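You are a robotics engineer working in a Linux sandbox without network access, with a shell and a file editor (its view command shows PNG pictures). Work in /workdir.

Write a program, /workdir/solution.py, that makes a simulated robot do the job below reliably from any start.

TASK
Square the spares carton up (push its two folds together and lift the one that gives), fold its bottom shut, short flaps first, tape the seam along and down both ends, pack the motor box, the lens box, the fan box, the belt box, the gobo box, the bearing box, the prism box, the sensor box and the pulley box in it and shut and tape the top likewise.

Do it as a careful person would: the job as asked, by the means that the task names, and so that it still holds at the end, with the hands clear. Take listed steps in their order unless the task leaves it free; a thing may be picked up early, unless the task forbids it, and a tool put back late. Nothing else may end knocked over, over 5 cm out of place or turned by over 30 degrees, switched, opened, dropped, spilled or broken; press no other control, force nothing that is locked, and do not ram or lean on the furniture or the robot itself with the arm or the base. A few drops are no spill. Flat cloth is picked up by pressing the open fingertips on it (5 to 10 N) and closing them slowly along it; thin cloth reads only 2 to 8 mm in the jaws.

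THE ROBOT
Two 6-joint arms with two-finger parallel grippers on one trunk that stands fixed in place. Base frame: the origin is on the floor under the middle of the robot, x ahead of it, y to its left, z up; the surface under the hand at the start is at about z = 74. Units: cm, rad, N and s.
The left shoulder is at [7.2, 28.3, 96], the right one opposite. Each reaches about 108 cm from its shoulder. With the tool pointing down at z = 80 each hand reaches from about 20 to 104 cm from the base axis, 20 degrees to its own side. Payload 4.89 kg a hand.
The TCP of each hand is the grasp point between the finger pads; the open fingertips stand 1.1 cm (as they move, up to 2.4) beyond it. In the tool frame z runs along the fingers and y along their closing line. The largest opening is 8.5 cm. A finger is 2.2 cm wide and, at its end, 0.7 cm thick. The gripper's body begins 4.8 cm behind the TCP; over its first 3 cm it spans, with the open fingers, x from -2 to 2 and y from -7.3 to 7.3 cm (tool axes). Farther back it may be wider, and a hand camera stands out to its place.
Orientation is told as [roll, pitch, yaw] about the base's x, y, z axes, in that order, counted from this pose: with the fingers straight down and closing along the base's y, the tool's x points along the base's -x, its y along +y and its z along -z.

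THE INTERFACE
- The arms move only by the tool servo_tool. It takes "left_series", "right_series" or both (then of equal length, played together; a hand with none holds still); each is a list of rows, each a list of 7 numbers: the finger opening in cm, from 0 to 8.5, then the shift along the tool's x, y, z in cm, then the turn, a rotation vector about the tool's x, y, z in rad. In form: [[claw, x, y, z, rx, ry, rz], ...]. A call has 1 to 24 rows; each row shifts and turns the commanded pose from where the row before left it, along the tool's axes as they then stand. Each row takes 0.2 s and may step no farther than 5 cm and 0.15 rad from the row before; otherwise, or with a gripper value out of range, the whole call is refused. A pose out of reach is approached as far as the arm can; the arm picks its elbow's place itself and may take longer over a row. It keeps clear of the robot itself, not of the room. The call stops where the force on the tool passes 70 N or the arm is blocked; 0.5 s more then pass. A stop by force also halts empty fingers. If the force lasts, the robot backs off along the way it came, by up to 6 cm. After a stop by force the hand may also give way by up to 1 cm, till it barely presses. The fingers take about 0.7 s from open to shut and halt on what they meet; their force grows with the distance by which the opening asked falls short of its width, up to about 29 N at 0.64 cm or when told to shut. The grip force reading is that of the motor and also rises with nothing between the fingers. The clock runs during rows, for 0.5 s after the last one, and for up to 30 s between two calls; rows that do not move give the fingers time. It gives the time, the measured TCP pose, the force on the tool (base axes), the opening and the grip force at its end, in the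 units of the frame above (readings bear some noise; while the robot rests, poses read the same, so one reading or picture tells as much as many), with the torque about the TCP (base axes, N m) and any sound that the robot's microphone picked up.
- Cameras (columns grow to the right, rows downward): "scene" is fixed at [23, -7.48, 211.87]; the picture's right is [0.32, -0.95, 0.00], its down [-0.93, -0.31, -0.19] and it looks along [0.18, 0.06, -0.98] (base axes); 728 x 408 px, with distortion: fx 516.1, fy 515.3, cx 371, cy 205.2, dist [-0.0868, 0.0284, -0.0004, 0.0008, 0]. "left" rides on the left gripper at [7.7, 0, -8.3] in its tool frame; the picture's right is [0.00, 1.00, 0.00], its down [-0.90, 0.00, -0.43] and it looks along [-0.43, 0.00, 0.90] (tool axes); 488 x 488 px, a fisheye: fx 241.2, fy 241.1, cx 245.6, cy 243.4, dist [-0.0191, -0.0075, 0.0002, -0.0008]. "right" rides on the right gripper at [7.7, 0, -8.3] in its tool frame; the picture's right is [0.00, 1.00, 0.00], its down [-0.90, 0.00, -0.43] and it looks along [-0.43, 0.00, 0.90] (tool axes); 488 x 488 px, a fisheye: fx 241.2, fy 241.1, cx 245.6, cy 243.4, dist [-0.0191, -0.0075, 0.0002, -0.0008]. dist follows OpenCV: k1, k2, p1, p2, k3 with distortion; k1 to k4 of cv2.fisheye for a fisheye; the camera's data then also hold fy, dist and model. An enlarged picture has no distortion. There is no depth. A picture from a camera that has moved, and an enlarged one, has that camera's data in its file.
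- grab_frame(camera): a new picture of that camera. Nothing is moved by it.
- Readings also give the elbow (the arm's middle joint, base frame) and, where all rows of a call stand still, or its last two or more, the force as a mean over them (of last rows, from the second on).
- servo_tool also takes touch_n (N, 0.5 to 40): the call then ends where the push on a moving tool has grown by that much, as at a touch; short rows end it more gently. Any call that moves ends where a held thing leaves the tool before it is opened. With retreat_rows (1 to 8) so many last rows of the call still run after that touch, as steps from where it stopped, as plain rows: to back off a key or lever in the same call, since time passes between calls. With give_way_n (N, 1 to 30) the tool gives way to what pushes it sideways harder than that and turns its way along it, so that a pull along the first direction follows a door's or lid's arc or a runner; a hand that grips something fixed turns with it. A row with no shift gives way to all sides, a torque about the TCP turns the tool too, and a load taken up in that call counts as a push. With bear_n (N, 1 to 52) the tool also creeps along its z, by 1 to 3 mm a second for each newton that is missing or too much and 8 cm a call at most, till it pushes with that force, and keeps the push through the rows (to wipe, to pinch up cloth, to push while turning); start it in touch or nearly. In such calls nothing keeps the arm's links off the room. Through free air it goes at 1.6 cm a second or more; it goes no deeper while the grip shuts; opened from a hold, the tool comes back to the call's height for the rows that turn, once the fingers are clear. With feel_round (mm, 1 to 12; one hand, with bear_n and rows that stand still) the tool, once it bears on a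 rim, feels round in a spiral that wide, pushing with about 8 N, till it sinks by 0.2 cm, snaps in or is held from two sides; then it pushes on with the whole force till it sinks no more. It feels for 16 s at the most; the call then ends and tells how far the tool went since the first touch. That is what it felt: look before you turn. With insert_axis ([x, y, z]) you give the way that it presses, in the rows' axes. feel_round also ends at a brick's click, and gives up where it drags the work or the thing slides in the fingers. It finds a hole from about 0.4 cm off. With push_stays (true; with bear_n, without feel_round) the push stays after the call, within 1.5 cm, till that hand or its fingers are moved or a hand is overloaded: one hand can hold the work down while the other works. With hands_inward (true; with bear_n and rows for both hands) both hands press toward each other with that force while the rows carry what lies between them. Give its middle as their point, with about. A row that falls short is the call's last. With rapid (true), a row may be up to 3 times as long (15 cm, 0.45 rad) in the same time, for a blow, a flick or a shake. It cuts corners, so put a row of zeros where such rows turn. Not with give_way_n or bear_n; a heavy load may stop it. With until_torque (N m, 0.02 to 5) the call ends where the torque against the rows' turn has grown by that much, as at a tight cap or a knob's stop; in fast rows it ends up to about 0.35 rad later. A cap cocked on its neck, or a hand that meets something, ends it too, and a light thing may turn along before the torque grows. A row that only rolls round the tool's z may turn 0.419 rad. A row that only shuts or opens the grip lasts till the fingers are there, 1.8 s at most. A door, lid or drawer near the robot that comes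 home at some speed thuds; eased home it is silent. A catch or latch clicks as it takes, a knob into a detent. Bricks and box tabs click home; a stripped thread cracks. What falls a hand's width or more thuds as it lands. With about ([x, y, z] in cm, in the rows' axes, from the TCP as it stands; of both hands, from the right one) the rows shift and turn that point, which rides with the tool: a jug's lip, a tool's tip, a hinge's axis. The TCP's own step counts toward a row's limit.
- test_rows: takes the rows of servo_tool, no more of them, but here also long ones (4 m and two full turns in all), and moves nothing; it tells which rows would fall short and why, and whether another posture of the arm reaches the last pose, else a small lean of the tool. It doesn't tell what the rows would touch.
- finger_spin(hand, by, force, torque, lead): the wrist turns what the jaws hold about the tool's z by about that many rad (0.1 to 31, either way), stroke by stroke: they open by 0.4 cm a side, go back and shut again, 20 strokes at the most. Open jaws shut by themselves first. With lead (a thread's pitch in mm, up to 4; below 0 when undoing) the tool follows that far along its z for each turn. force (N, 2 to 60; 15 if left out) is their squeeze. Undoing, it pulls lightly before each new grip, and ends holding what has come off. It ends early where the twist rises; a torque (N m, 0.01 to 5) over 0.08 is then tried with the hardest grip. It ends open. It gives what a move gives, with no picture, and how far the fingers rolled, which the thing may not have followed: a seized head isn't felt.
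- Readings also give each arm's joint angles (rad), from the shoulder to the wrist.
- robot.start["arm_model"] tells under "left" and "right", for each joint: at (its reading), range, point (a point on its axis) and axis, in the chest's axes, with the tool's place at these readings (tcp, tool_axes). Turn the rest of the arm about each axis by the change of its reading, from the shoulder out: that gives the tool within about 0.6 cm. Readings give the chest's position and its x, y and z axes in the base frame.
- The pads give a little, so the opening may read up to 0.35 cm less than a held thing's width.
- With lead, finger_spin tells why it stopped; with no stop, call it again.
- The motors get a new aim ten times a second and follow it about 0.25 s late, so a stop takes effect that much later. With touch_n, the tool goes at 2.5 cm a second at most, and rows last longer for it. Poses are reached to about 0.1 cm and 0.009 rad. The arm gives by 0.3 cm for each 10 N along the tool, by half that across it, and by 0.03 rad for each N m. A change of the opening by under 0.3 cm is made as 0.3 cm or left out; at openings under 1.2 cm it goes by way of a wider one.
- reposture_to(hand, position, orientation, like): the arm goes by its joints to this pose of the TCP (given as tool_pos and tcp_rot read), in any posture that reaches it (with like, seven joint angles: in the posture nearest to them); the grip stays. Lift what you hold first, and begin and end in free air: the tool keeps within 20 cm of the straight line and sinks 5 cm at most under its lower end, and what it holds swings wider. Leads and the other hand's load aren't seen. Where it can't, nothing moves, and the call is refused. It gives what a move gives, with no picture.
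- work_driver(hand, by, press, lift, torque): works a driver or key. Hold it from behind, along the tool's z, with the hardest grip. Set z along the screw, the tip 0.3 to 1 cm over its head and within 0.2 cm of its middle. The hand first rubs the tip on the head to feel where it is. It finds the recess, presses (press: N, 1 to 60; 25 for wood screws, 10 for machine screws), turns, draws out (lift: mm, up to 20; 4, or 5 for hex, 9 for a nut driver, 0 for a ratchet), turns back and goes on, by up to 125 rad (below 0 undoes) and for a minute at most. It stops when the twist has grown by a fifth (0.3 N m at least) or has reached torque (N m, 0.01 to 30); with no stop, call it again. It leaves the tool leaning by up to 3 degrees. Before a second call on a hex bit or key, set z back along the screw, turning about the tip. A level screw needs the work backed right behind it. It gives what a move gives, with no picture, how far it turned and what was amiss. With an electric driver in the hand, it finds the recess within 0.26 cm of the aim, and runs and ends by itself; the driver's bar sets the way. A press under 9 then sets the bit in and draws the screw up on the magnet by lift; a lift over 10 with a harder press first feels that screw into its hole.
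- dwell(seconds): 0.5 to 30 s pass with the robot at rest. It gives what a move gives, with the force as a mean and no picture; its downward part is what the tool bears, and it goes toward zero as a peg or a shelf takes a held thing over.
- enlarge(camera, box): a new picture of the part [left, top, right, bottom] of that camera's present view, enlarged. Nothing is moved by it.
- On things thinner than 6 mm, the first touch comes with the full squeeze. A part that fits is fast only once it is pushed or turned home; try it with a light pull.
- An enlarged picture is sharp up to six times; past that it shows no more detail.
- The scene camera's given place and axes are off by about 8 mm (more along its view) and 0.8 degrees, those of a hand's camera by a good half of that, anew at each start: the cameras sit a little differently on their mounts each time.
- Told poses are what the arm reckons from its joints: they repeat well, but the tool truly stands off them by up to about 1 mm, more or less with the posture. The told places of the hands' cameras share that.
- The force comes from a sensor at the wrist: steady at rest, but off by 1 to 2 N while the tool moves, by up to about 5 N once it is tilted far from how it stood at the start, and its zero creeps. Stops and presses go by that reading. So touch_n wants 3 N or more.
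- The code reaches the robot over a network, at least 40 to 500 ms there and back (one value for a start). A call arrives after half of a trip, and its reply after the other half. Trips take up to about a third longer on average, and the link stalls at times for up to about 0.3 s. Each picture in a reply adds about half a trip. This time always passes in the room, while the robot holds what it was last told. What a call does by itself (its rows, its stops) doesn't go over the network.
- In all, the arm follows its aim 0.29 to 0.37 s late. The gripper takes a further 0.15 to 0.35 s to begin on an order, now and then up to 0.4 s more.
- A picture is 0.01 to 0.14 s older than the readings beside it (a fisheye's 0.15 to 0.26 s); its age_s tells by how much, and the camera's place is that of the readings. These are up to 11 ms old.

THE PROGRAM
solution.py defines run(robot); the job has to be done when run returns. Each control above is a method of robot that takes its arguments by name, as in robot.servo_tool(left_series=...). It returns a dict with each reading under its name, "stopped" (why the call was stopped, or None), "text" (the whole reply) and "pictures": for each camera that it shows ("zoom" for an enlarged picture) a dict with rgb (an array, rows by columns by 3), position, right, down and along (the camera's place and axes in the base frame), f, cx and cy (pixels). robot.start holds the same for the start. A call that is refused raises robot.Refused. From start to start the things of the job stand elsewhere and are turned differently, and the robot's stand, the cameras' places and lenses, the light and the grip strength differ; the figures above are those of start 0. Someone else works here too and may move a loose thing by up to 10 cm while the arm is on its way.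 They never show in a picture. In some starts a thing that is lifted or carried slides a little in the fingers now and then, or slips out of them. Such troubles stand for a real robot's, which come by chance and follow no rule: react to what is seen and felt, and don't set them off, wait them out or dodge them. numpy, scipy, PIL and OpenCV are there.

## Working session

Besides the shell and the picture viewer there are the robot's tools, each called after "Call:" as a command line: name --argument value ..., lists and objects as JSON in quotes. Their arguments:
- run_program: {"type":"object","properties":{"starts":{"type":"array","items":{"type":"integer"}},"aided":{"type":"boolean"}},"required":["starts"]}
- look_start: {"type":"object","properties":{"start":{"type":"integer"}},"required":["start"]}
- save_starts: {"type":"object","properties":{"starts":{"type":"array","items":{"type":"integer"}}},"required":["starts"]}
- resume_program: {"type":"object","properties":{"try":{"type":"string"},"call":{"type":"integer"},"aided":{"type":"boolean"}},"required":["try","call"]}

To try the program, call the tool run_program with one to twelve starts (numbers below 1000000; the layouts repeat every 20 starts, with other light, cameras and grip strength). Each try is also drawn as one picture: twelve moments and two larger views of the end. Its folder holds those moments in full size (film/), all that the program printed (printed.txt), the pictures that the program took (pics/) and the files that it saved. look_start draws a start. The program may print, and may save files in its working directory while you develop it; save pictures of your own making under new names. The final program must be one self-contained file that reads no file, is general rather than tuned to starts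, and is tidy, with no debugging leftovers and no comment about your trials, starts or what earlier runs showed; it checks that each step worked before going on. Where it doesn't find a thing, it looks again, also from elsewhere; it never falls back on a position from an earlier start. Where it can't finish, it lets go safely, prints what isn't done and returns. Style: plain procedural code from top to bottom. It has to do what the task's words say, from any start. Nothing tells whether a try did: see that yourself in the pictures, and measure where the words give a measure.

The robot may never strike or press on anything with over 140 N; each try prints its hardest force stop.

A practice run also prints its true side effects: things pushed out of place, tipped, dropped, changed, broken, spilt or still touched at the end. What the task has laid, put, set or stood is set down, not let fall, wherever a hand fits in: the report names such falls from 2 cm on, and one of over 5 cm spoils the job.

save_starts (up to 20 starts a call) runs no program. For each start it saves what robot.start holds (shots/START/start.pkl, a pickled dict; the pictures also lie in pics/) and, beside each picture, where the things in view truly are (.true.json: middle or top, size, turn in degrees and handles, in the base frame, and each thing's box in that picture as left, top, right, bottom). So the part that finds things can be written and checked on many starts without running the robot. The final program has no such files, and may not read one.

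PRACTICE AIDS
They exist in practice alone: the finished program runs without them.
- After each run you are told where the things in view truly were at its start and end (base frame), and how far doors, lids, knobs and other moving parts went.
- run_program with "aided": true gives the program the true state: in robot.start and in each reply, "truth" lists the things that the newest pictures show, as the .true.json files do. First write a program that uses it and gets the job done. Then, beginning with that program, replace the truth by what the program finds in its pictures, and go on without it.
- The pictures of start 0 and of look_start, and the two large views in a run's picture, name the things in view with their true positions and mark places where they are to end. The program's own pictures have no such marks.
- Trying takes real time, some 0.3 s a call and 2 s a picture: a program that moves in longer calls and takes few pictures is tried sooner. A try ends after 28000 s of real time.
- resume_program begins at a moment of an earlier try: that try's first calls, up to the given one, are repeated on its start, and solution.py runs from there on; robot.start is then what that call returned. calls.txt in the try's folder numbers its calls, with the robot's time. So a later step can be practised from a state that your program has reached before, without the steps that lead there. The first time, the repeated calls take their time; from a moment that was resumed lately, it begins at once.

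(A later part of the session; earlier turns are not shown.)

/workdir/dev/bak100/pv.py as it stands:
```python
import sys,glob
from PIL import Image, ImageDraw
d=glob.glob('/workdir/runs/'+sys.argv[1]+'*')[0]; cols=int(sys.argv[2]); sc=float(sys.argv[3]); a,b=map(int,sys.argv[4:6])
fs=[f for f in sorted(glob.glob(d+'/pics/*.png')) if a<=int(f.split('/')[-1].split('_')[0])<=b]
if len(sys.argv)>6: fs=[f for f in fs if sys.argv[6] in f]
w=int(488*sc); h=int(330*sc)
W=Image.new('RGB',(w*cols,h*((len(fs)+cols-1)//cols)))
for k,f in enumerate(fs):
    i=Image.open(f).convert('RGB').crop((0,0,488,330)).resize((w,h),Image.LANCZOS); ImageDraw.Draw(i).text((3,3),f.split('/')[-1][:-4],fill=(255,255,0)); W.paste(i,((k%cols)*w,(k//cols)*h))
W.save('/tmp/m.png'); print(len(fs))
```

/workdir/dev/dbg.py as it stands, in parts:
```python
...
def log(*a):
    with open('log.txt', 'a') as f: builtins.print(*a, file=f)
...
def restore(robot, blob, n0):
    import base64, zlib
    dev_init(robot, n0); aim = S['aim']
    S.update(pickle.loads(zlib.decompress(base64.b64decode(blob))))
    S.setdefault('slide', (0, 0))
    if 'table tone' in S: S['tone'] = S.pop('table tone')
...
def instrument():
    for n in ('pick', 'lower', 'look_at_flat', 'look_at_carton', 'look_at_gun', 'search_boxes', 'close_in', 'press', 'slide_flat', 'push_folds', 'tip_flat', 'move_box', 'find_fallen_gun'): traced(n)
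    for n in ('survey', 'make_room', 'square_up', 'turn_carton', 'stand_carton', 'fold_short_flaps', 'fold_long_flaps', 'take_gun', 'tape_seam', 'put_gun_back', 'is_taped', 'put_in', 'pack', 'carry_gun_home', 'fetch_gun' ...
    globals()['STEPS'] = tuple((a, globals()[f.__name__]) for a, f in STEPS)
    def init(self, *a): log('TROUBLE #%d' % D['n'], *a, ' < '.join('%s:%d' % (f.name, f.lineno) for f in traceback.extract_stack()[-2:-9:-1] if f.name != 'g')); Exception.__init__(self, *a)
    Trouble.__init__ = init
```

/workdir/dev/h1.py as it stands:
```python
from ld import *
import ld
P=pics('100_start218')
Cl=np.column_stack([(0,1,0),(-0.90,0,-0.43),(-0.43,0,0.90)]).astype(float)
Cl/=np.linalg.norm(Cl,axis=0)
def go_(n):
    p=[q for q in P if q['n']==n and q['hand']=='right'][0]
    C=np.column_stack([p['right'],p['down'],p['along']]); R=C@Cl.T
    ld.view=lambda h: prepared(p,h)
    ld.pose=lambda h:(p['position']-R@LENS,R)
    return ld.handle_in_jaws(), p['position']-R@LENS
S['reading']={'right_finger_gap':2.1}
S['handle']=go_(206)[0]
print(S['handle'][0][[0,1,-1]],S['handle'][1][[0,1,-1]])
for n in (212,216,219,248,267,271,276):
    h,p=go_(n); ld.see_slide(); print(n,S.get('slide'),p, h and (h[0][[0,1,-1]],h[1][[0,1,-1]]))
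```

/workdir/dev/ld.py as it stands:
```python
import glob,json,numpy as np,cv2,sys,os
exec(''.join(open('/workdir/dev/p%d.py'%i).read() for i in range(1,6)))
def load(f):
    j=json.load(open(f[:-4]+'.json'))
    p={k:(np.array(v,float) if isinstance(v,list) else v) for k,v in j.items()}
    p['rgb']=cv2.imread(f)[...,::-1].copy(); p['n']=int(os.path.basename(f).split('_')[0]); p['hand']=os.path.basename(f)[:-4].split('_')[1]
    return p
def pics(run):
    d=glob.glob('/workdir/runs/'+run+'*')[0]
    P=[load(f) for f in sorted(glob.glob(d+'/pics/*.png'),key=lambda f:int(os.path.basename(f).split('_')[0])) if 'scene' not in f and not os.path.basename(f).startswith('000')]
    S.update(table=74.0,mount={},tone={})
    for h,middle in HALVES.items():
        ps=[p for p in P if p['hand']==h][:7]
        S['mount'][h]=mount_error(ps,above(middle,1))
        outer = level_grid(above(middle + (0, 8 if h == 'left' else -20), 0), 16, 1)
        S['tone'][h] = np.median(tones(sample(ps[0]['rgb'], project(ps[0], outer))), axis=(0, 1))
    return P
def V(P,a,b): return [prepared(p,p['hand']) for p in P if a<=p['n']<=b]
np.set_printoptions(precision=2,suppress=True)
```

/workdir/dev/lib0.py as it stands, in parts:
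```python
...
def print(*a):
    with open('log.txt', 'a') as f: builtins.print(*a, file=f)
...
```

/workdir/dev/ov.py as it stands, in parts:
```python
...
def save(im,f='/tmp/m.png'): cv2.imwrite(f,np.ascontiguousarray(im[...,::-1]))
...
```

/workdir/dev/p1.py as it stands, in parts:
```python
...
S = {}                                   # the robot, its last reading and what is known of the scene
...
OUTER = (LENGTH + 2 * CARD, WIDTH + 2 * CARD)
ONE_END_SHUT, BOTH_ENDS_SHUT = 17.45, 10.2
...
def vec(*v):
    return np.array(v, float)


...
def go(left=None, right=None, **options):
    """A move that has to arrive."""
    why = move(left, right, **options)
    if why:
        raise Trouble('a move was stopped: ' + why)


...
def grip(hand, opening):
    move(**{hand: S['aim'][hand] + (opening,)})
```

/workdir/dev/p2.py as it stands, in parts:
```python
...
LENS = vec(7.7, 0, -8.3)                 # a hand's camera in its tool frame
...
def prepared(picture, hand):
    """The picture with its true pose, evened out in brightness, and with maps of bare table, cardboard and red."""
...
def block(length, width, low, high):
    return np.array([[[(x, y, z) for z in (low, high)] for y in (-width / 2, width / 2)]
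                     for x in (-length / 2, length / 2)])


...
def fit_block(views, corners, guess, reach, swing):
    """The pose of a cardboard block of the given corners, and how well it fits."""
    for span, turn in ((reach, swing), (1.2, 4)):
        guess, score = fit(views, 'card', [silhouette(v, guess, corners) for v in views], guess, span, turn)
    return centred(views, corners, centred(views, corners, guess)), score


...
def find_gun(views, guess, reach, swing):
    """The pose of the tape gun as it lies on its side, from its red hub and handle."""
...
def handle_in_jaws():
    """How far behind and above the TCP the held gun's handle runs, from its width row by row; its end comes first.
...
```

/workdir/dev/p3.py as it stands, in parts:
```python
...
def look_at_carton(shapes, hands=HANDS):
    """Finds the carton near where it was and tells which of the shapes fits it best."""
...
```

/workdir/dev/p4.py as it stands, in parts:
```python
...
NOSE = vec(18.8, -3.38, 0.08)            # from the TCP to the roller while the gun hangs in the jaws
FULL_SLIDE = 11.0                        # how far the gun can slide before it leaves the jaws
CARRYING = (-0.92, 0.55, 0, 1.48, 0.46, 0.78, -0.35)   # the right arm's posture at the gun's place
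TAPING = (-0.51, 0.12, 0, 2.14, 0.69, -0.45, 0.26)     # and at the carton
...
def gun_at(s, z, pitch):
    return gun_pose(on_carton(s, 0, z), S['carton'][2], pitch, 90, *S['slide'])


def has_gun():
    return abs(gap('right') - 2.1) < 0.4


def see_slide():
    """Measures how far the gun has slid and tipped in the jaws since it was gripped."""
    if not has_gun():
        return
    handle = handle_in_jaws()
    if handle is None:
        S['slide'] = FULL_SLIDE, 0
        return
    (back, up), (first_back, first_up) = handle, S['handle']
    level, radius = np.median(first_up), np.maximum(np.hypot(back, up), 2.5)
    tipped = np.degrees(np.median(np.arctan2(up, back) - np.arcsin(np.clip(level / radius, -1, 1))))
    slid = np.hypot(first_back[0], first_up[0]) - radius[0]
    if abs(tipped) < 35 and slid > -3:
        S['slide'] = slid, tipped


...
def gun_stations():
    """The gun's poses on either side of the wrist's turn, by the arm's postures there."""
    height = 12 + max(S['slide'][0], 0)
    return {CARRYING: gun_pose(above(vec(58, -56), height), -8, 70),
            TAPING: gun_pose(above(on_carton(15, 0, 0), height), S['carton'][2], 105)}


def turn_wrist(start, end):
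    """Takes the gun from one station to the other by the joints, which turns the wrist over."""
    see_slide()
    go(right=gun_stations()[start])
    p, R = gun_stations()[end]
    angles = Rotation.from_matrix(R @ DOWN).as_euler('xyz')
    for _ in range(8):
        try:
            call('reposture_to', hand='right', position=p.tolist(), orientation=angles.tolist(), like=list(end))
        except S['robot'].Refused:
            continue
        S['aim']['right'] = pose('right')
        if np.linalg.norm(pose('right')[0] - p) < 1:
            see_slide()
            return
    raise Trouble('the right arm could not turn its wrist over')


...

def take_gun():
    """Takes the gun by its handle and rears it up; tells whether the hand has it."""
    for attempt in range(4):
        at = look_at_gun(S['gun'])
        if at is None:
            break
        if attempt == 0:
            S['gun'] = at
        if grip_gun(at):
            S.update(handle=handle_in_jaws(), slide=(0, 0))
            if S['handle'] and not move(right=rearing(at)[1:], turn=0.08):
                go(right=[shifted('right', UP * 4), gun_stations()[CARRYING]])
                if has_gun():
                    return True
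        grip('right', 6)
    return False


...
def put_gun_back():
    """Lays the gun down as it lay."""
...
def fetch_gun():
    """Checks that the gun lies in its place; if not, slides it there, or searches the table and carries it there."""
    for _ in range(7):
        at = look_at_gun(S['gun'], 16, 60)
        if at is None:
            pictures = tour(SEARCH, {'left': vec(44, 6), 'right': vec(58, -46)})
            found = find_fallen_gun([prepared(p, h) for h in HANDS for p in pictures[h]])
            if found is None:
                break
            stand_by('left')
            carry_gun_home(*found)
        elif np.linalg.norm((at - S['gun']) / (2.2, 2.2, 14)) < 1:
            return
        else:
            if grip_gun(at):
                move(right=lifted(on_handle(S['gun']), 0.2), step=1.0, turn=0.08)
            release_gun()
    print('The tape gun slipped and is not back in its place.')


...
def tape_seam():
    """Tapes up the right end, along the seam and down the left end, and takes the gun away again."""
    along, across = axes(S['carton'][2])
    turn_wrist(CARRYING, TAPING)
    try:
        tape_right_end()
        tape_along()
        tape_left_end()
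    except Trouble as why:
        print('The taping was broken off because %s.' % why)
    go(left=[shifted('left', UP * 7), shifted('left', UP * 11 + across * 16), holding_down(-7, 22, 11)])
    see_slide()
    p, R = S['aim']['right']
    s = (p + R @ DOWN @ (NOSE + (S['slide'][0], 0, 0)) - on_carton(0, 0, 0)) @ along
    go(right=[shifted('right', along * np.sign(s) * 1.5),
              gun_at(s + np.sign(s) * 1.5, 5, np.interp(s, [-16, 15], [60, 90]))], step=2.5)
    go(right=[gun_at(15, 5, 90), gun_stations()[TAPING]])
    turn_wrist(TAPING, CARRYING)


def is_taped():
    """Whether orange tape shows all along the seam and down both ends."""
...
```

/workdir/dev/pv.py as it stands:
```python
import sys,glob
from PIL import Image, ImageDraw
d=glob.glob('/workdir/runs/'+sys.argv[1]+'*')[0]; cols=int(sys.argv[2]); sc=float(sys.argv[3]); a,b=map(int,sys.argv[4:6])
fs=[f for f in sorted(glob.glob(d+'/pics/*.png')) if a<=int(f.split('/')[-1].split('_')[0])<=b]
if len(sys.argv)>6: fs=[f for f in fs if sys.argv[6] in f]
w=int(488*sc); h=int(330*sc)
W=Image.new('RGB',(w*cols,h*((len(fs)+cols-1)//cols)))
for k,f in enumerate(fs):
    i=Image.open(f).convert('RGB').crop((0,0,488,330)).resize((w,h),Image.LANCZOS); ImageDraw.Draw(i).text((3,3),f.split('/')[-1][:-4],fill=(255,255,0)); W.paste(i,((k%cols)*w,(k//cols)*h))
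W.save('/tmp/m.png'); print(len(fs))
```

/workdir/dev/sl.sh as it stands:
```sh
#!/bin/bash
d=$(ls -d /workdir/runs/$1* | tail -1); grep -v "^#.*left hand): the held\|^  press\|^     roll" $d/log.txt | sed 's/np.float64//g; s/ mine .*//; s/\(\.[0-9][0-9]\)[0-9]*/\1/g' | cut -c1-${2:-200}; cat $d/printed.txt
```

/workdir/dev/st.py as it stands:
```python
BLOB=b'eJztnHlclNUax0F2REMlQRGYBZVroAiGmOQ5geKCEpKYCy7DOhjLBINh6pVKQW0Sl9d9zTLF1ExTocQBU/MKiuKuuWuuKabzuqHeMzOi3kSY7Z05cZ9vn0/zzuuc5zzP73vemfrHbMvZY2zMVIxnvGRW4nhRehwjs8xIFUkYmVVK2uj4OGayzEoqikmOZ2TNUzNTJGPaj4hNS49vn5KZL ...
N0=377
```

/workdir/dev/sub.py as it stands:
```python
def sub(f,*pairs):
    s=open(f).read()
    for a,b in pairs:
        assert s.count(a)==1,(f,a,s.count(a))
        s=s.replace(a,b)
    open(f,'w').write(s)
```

View /tmp/m.png

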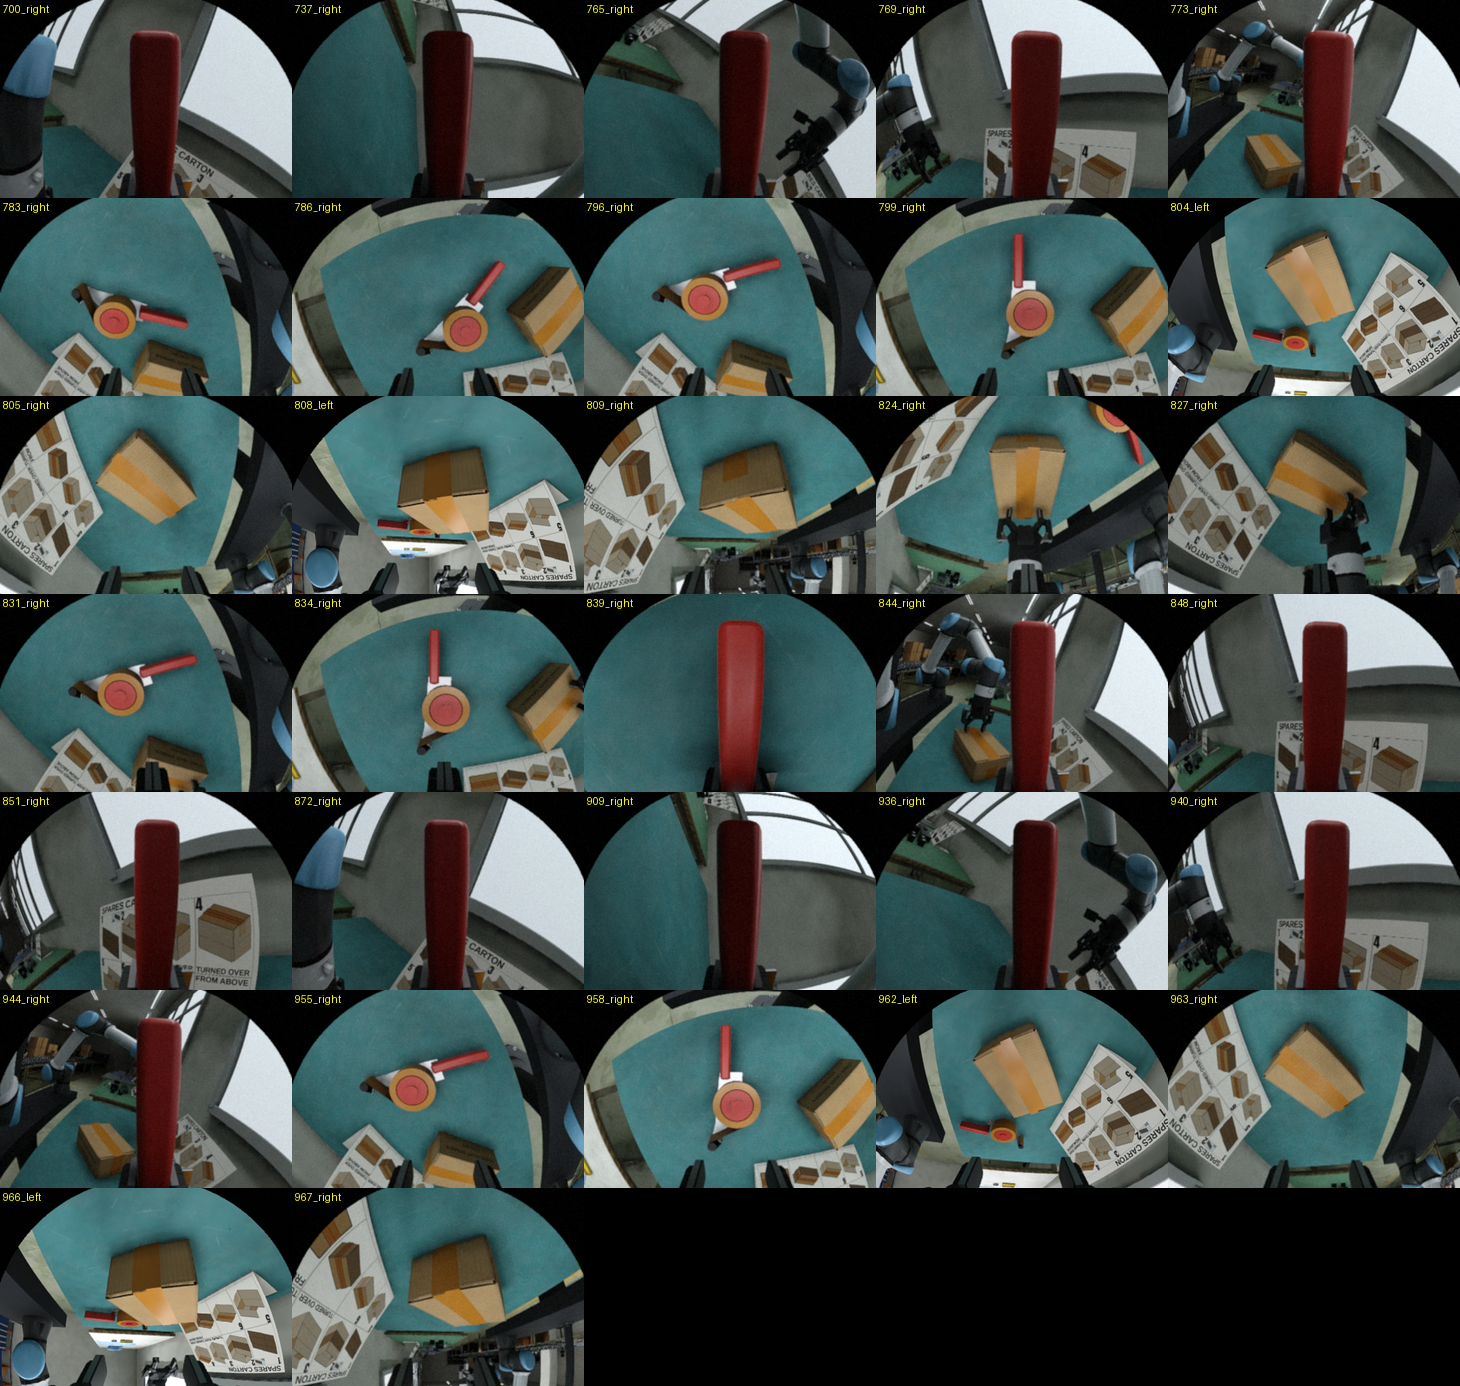

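```bash
cd /workdir/runs/100_start214/pics; python3 -c "
from PIL import Image
W=Image.new('RGB',(1400,1000))
for k,(f,b) in enumerate((('809_right',(150,50,390,240)),('967_right',(160,50,400,240)),('808_left',(150,50,390,240)),('966_left',(150,50,390,240)))):
    W.paste(Image.open(f+'.png').convert('RGB').crop(b).resize((660,500),Image.LANCZOS).point(lambda v:min(255,int(v*1.6))),((k%2)*700,(k//2)*500))
W.save('/tmp/m.png')"; cd /workdir/dev; sed -i "s/100_start218/100_start214/; s/go_(206)/go_(N[0])/; s/for n in (212.*/for n in N[1:]:/; s/^P=pics/N=[int(a) for a in sys.argv[1:]]\nP=pics/" h1.py; ls /workdir/runs/100_start214/pics | grep png | grep "^6[5-9]" | tr '\n' ' '
```

```text
652_right.png 655_right.png 659_right.png 662_right.png 667_right.png 671_right.png 675_right.png 679_right.png 
```

View /tmp/m.png

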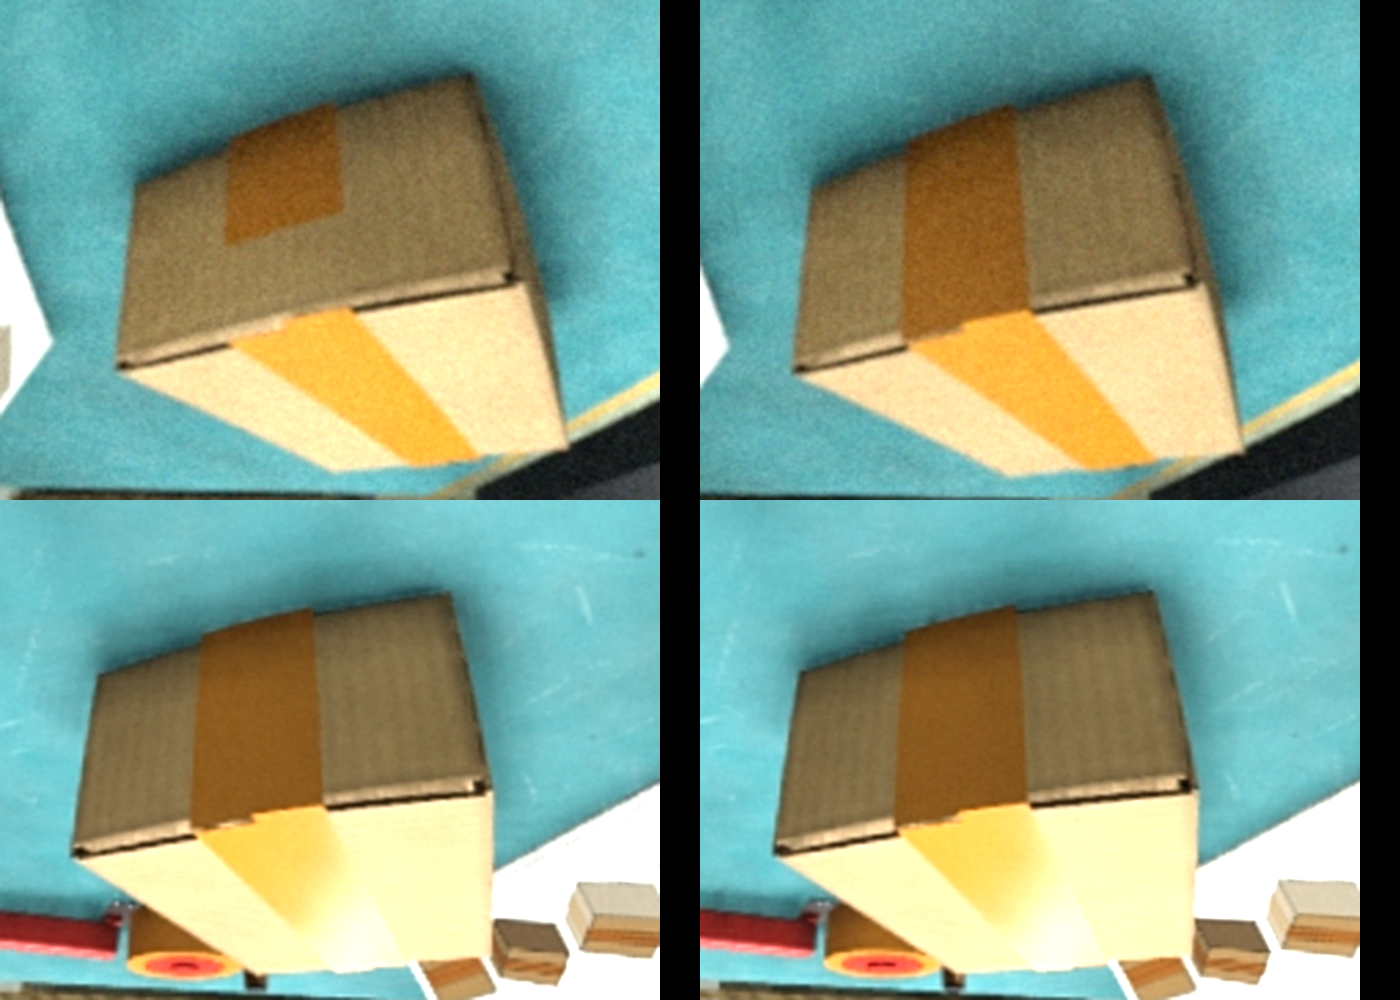

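```bash
cd /workdir/dev; python3 h1.py 667 671 675 679 700 737 765 769 773 | sed 's/np.float64//g; s/\(\.[0-9][0-9]\)[0-9]*/\1/g'; python3 h1.py 839 844 848 851 872 909 936 940 944 | sed 's/np.float64//g; s/\(\.[0-9][0-9]\)[0-9]*/\1/g'; sed -n 600,660p /workdir/runs/100_start214/calls.txt | awk '{printf "%s:%s:%s ", $1,$2,substr($4,1,4)}'; echo;  sed -n 775,812p /workdir/runs/100_start214/calls.txt | awk '{printf "%s:%s:%s ", $1,$2,substr($4,1,4)}'; python3 pv.py 100_start214 4 0.7 650 700 right
```

```text
[10.71 10.16  6.95] [1.29 1.22 1.34]
671 ((0.04), (-1.56)) [ 54.79 -55.57 104.81] (array([10.69, 10.12,  6.82]), array([1.05, 1.02, 1.  ]))
675 ((0.06), (-1.89)) [ 63.12 -32.75 103.3 ] (array([10.67, 10.08,  6.8 ]), array([1.01, 1.02, 1.12]))
679 ((0.02), (-1.76)) [ 63.37 -33.19  96.05] (array([10.71, 10.12,  6.83]), array([1.  , 1.  , 1.11]))
700 ((0.53), (2.84)) [ 54.16 -19.62 105.84] (array([10.09,  9.61,  6.69]), array([1.78, 1.69, 1.95]))
737 ((0.48), (3.33)) [31.34 13.81 88.23] (array([10.12,  9.65,  6.71]), array([1.9 , 1.8 , 1.72]))
765 ((0.47), (2.76)) [35.37  7.93 95.53] (array([10.13,  9.67,  6.7 ]), array([1.89, 1.75, 1.63]))
769 ((0.50), (3.35)) [ 62.99 -32.72 103.79] (array([10.11,  9.63,  6.69]), array([1.86, 1.79, 1.8 ]))
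773 ((0.57), (3.69)) [ 54.74 -55.5  105.35] (array([10.  ,  9.55,  6.68]), array([2.09, 1.99, 1.88]))
[10.64 10.11  6.88] [1.27 1.15 1.29]
844 ((0.09), (-1.25)) [ 54.74 -55.71 104.8 ] (array([10.56,  9.99,  6.75]), array([1.09, 1.1 , 1.23]))
848 ((0.10), (-1.90)) [ 63.05 -32.85 103.34] (array([10.56,  9.99,  6.71]), array([0.99, 0.97, 1.15]))
851 ((0.06), (-1.80)) [ 63.45 -33.47  96.09] (array([10.6 , 10.03,  6.73]), array([0.99, 0.95, 1.07]))
872 ((0.05), (-2.80)) [ 54.45 -19.68 105.92] (array([10.63, 10.04,  6.76]), array([0.79, 0.78, 1.46]))
909 ((0.06), (-2.18)) [32.17 13.59 88.19] (array([10.6 , 10.02,  6.74]), array([0.98, 0.99, 1.12]))
936 ((0.05), (-2.07)) [36.07  7.73 95.27] (array([10.61, 10.1 ,  6.7 ]), array([0.97, 0.76, 0.81]))
940 ((0.12), (-2.09)) [ 63.09 -32.72 103.37] (array([10.55,  9.97,  6.68]), array([0.95, 0.93, 1.14]))
944 ((0.15), (-1.42)) [ 54.75 -55.55 105.  ] (array([10.51,  9.95,  6.69]), array([1.04, 1.  , 1.18]))
600:1239.9:dwel 601:1240.2:grab 602:1243.8:serv 603:1246.9:serv 604:1248.8:serv 605:1250.2:dwel 606:1250.6:grab 607:1256.7:serv 608:1258.7:serv 609:1260.3:dwel 610:1260.7:grab 611:1262.2:serv 612:1265.0:repo 613:1266.5:dwel 614:1267.0:grab 615:1269.9:serv 616:1271.3:dwel 617:1271.7:grab 618:1273.2:serv 619:1274.6:dwel 620:1276.2:serv 621:1277.6:serv 622:1278.9:serv 623:1280.2:serv 624:1281.5:serv 625:1282.9:serv 626:1284.2:serv 627:1285.5:serv 628:1286.8:serv 629:1288.2:serv 630:1289.5:serv 631:1290.8:serv 632:1292.2:serv 633:1293.5:serv 634:1294.8:serv 635:1298.8:serv 636:1300.3:serv 637:1301.7:dwel 638:1302.1:grab 639:1303.9:serv 640:1305.3:dwel 641:1306.6:serv 642:1307.8:serv 643:1309.2:serv 644:1310.6:serv 645:1311.8:serv 646:1313.3:serv 647:1315.2:serv 648:1316.5:serv 649:1318.0:serv 650:1319.5:serv 651:1321.4:serv 652:1324.7:serv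 653:1326.5:serv 654:1328.2:serv 655:1330.0:serv 656:1331.7:serv 657:1333.5:serv 658:1335.3:serv 659:1337.0:serv 660:1338.6:serv 
775:1561.8:serv 776:1563.8:serv 777:1565.3:dwel 778:1565.7:grab 779:1567.3:serv 780:1570.1:repo 781:1571.5:dwel 782:1572.0:grab 783:1575.0:serv 784:1576.4:dwel 785:1576.9:grab 786:1578.4:serv 787:1579.9:dwel 788:1581.4:serv 789:1582.6:serv 790:1584.1:serv 791:1585.4:serv 792:1586.8:serv 793:1588.2:serv 794:1589.4:serv 795:1590.8:serv 796:1592.1:serv 797:1593.5:serv 798:1594.9:serv 799:1596.2:serv 800:1597.5:serv 801:1599.0:serv 802:1600.3:serv 803:1604.3:serv 804:1605.8:serv 805:1607.3:dwel 806:1607.7:grab 807:1609.1:serv 808:1610.6:dwel 809:1611.8:serv 810:1613.2:serv 811:1614.8:serv 812:1616.1:serv 9
```

View /tmp/m.png

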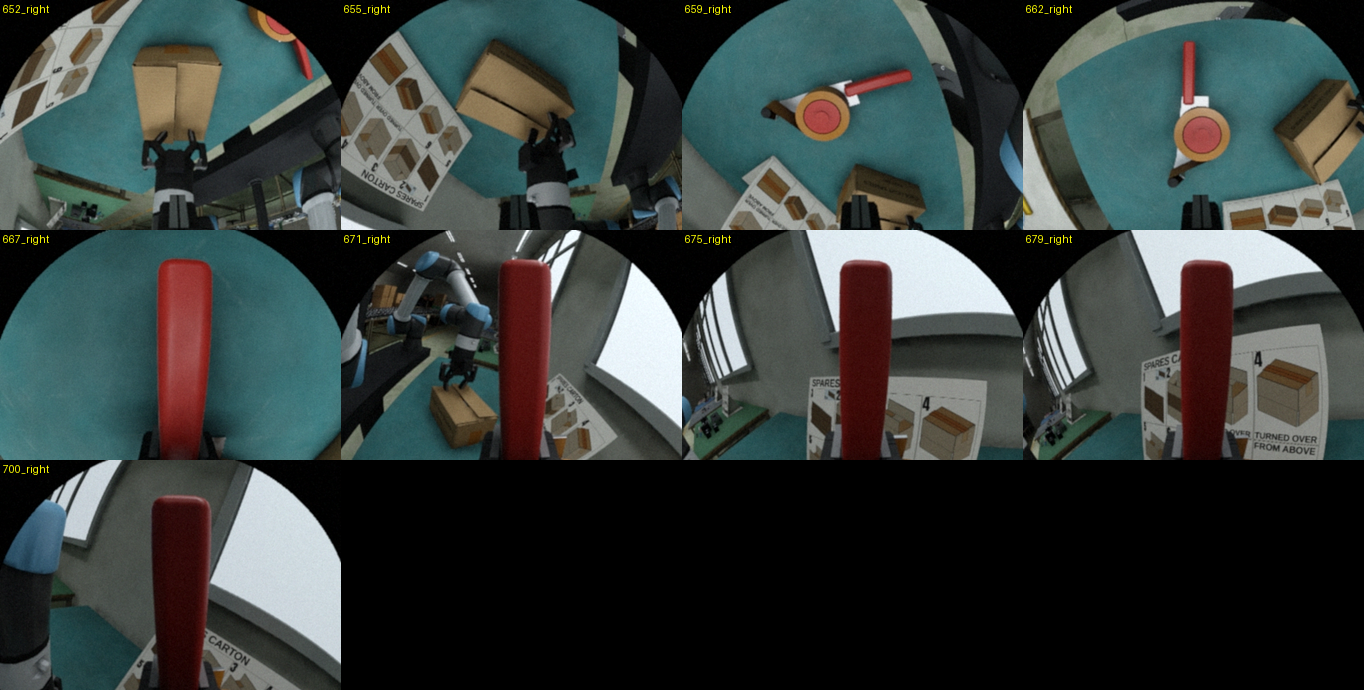

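```bash
cd /workdir/dev; rm -rf bak101; mkdir bak101; cp p?.py bak101/; python3 - <<'E'
from sub import sub
sub('p4.py',
("FULL_SLIDE = 11.0                        # how far the gun can slide before it leaves the jaws\n",
 "SMALL_SLIDE, FULL_SLIDE = 4.0, 11.0      # how far the gun may slide in the jaws, and how far before it leaves them\n"),
('''    """Measures how far the gun has slid and tipped in the jaws since it was gripped."""''',
 '''    """Measures how far the gun has slid in the jaws since it was gripped and, if enough of it shows, tipped."""'''),
("""    if abs(tipped) < 35 and slid > -3:
        S['slide'] = slid, tipped
""","""    if slid > -3:
        S['slide'] = slid, tipped if slid < SMALL_SLIDE and abs(tipped) < 35 else S['slide'][1]
"""),
('''    see_slide()
    go(right=gun_stations()[start])
''','''    go(right=gun_stations()[start])
'''),
('''def take_gun():
    """Takes the gun by its handle and rears it up; tells whether the hand has it."""''',
'''def in_place(at):
    return np.linalg.norm((at - S['gun']) / (2.2, 2.2, 14)) < 1


def take_gun():
    """Takes the gun by its handle and rears it up; tells whether the hand has it firmly."""'''),
("""        if attempt == 0:
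            S['gun'] = at
""","""        if attempt == 0 and not in_place(at):
            S['gun'] = at
"""),
("""                if has_gun():
                    return True
        grip('right', 6)
""","""                see_slide()
                if has_gun() and S['slide'][0] < SMALL_SLIDE:
                    return True
                if has_gun():
                    put_gun_back()
        grip('right', 6)
"""),
("elif np.linalg.norm((at - S['gun']) / (2.2, 2.2, 14)) < 1:","elif in_place(at):"),
("""    go(right=[gun_at(15, 5, 90), gun_stations()[TAPING]])
    turn_wrist""","""    go(right=[gun_at(15, 5, 90), gun_stations()[TAPING]])
    see_slide()
    turn_wrist"""),
)
E
cat rs.py; cat mk.sh
```

```text
# python3 rs.py RUN TAG -> st.py with BLOB, N0 ; prints the call to resume at
import sys,glob,zlib,base64,re
d=sorted(glob.glob('/workdir/runs/'+sys.argv[1]+'*'))[-1]
n=int(re.findall(r'== %s at #(\d+)'%sys.argv[2],open(d+'/log.txt').read())[-1])
open('/workdir/dev/st.py','w').write('BLOB=%r\nN0=%d\n'%(base64.b64encode(zlib.compress(open(d+'/state_%s.pkl'%sys.argv[2],'rb').read())),n)); print(d,n)
#!/bin/bash
cd /workdir/dev; cat "$@" > ../solution.py; python3 -m py_compile ../solution.py
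```

```bash
cd /workdir/dev; cat > h2.py <<'E'
from ld import *
import ld,pickle,zlib,base64
P=pics('100_start218')
print([(p['n'],p['hand'][0]) for p in P if 150<p['n']<215])
Cl=np.column_stack([(0,1,0),(-0.90,0,-0.43),(-0.43,0,0.90)]).astype(float); Cl/=np.linalg.norm(Cl,axis=0)
p=[q for q in P if q['n']==206][0]
R=np.column_stack([p['right'],p['down'],p['along']])@Cl.T
ld.view=lambda h: prepared(p,h); ld.pose=lambda h:(p['position']-R@LENS,R)
S['handle']=ld.handle_in_jaws()
S['gun']=find_gun(V(P,197,201),vec(54,-55,20),20,60)
S['carton'],sc=fit_block(V(P,190,195),block(*OUTER,0,ONE_END_SHUT),vec(50,-15,-55),12,30)
S.update(top=ONE_END_SHUT,bench=vec(50,-15,-82),slide=(0,0),opening={'left':7.0,'right':0})
print(S['gun'],S['carton'],sc)
open('st.py','w').write('BLOB=%r\nN0=177\n'%base64.b64encode(zlib.compress(pickle.dumps(S))))
E
python3 h2.py; cat > t2.py <<'E'
def run(robot):
    restore(robot,BLOB,N0); instrument()
    try:
        see_slide(); put_gun_back(); grip('right', 6)
        if take_gun(): tape_seam()
        if has_gun(): put_gun_back()
        fetch_gun(); look_at_carton([block(*OUTER,0,S['top'])]); is_taped()
    except Exception: log(traceback.format_exc())
E
./mk.sh p1.py p2.py p3.py p4.py p5.py dbg.py st.py t2.py
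```

```text
[(153, 'l'), (154, 'r'), (167, 'l'), (168, 'r'), (190, 'r'), (193, 'r'), (198, 'r'), (201, 'r'), (206, 'r'), (212, 'r')]
[ 54.64 -51.35  26.13] [ 50.96 -15.22 -55.65] 0.8316174461728051
```

Call:
resume_program --try "100_start218" --call 177 --aided true

```text
start 218: the program ran to its end; ended at 482 s after 146 calls; force stops 0; side effects: none; picture: runs/102_start218/film.png
truly, at the start (base frame, cm): spares carton middle [41.3, -6.6, 74.2], turned -120.0 degrees; motor box middle [64.5, 0.8, 75.8], turned -85.0 degrees; spares carton inside top [37.7, -4.5, 81.8], turned -120.0 degrees; lens box middle [43.5, 36.9, 75.6], turned 169.0 degrees; fan box middle [61.6, 10.4, 75.2], turned -98.0 degrees; belt box middle [48.5, 16.5, 75.1], turned 165.0 degrees; gobo box middle [56.5, 20.3, 75.0], turned 97.0 degrees; bearing box middle [41.7, 13.7, 75.4], turned -9.0 degrees; prism box middle [36.6, 25.2, 75.5], turned -95.0 degrees; sensor box middle [76.5, 16.7, 75.0], turned 31.0 degrees; pulley box middle [49.8, 24.3, 75.3], turned -32.0 degrees; spares carton left top flap middle [50.2, -7.8, 74.8], turned to 0.0 degrees (shut 90.0, open 0.0); carton leaflet middle [83.1, -10.7, 87.3], turned -85.0 degrees; spares carton front top flap middle [48.7, -11.0, 74.2], turned to 0.0 degrees (shut 90.0, open 0.0); spares carton left wall middle [43.1, -3.6, 74.8], turned to 2.0 degrees (shut 90.0, open 0.0); spares carton back top flap middle [41.1, -23.9, 75.1], turned to 0.0 degrees (shut 90.0, open 0.0)
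truly, at the end (base frame, cm): spares carton middle [44.2, -19.7, 86.4], turned -55.0 degrees; motor box middle [68.4, 21.2, 75.8], turned -55.0 degrees; spares carton inside top [50.4, -15.3, 90.6], turned -55.0 degrees; lens box middle [43.5, 36.9, 75.6], turned 169.0 degrees; fan box middle [63.1, 14.5, 75.2], turned -55.0 degrees; belt box middle [48.5, 16.5, 75.1], turned 165.0 degrees; gobo box middle [56.5, 20.3, 75.0], turned 97.0 degrees; bearing box middle [41.7, 13.7, 75.4], turned -9.0 degrees; prism box middle [36.6, 25.2, 75.5], turned -95.0 degrees; sensor box middle [76.5, 16.7, 75.0], turned 31.0 degrees; pulley box middle [49.8, 24.3, 75.3], turned -32.0 degrees; spares carton right bottom flap middle [54.9, -21.4, 90.8], turned to 90.0 degrees (shut 90.0, open 0.0); spares carton left bottom flap middle [46.3, -9.5, 90.8], turned to 90.0 degrees (shut 90.0, open 0.0); spares carton right wall middle [57.0, -24.6, 86.4], turned to 87.9 degrees (shut 90.0, open 0.0); spares carton left wall middle [44.2, -6.3, 86.4], turned to 87.9 degrees (shut 90.0, open 0.0); spares carton front bottom flap middle [47.3, -17.5, 91.2], turned to 90.3 degrees (shut 90.0, open 0.0)
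truly, parts that move: spares carton left top flap turns from 90 (shut) to 0 (open) degrees: 0 at the start, 0 to 0.4 on the way, 0.3 at the end; spares carton front top flap turns from 90 (shut) to 0 (open) degrees: 0 at the start, 0 to 0 on the way, 0 at the end; spares carton left wall turns from 90 (shut) to 0 (open) degrees: 2 at the start, 2 to 109.8 on the way, 87.9 at the end; spares carton back top flap turns from 90 (shut) to 0 (open) degrees: 0 at the start, 0 to 0 on the way, 0 at the end; spares carton left bottom flap turns from 90 (shut) to 0 (open) degrees: 0 at the start, 0 to 91.9 on the way, 90 at the end; spares carton right top flap turns from 90 (shut) to 0 (open) degrees: -0 at the start, -0 to 0.1 on the way, 0.1 at the end; spares carton back wall turns from 90 (shut) to 0 (open) degrees: 178 at the start, 70.2 to 178 on the way, 92.1 at the end; spares carton right wall turns from 90 (shut) to 0 (open) degrees: 2 at the start, 2 to 109.8 on the way, 87.9 at the end
```

```bash
cd /workdir/dev; ./sl.sh 102_start218 180
```

```text
   slide #178 6.57 0.0 true 
== put_gun_back1 at #184 t305
  look_at_gun() #192 -> [ 54.79 -50.83  27.71]
   slide #202 0.15 -0.2 true -0.10 -0.8
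== take_gun1 at #202 t334
     -> True 
   slide #206 0.09 -1.6 true -0.05 -1.1
   slide #210 0.10 -1.2 true -0.06 -1.2
   slide #230 0.01 -1.5 true -0.10 -0.4
   slide #266 0.01 -1.4 true -0.09 -1.0
#287 servo t431 L [ 53.9 -20.6  92.8] [-2.5  2.7 26.8] 7.2 R [ 38.1   2.9 103.3] [-4.1  3.1 -3.3] 2.21  snap
   slide #292 0.08 -2.7 true -0.10 -2.0
   slide #296 0.07 -2.7 true -0.01 -2.3
   slide #300 0.18 -1.6 true -0.10 -2.3
== tape_seam1 at #300 t448
== put_gun_back2 at #306 t464
  look_at_gun(16, 60) #313 -> [ 54.34 -51.6   26.27]
== fetch_gun1 at #313 t473
  look_at_carton() #318 -> 0
== is_taped1 at #323 t482
     -> True 
```

```bash
cd /workdir/dev; ./mk.sh p1.py p2.py p3.py p4.py p5.py; awk 'length>120' ../solution.py; python3 -m pyflakes ../solution.py 2>&1 | head; grep -c "" ../solution.py; grep -n "open(\|truth\|pickle" ../solution.py; rm -rf bak102; mkdir bak102; cp p?.py bak102/
```

```text
python3.13: No module named pyflakes
1625
```

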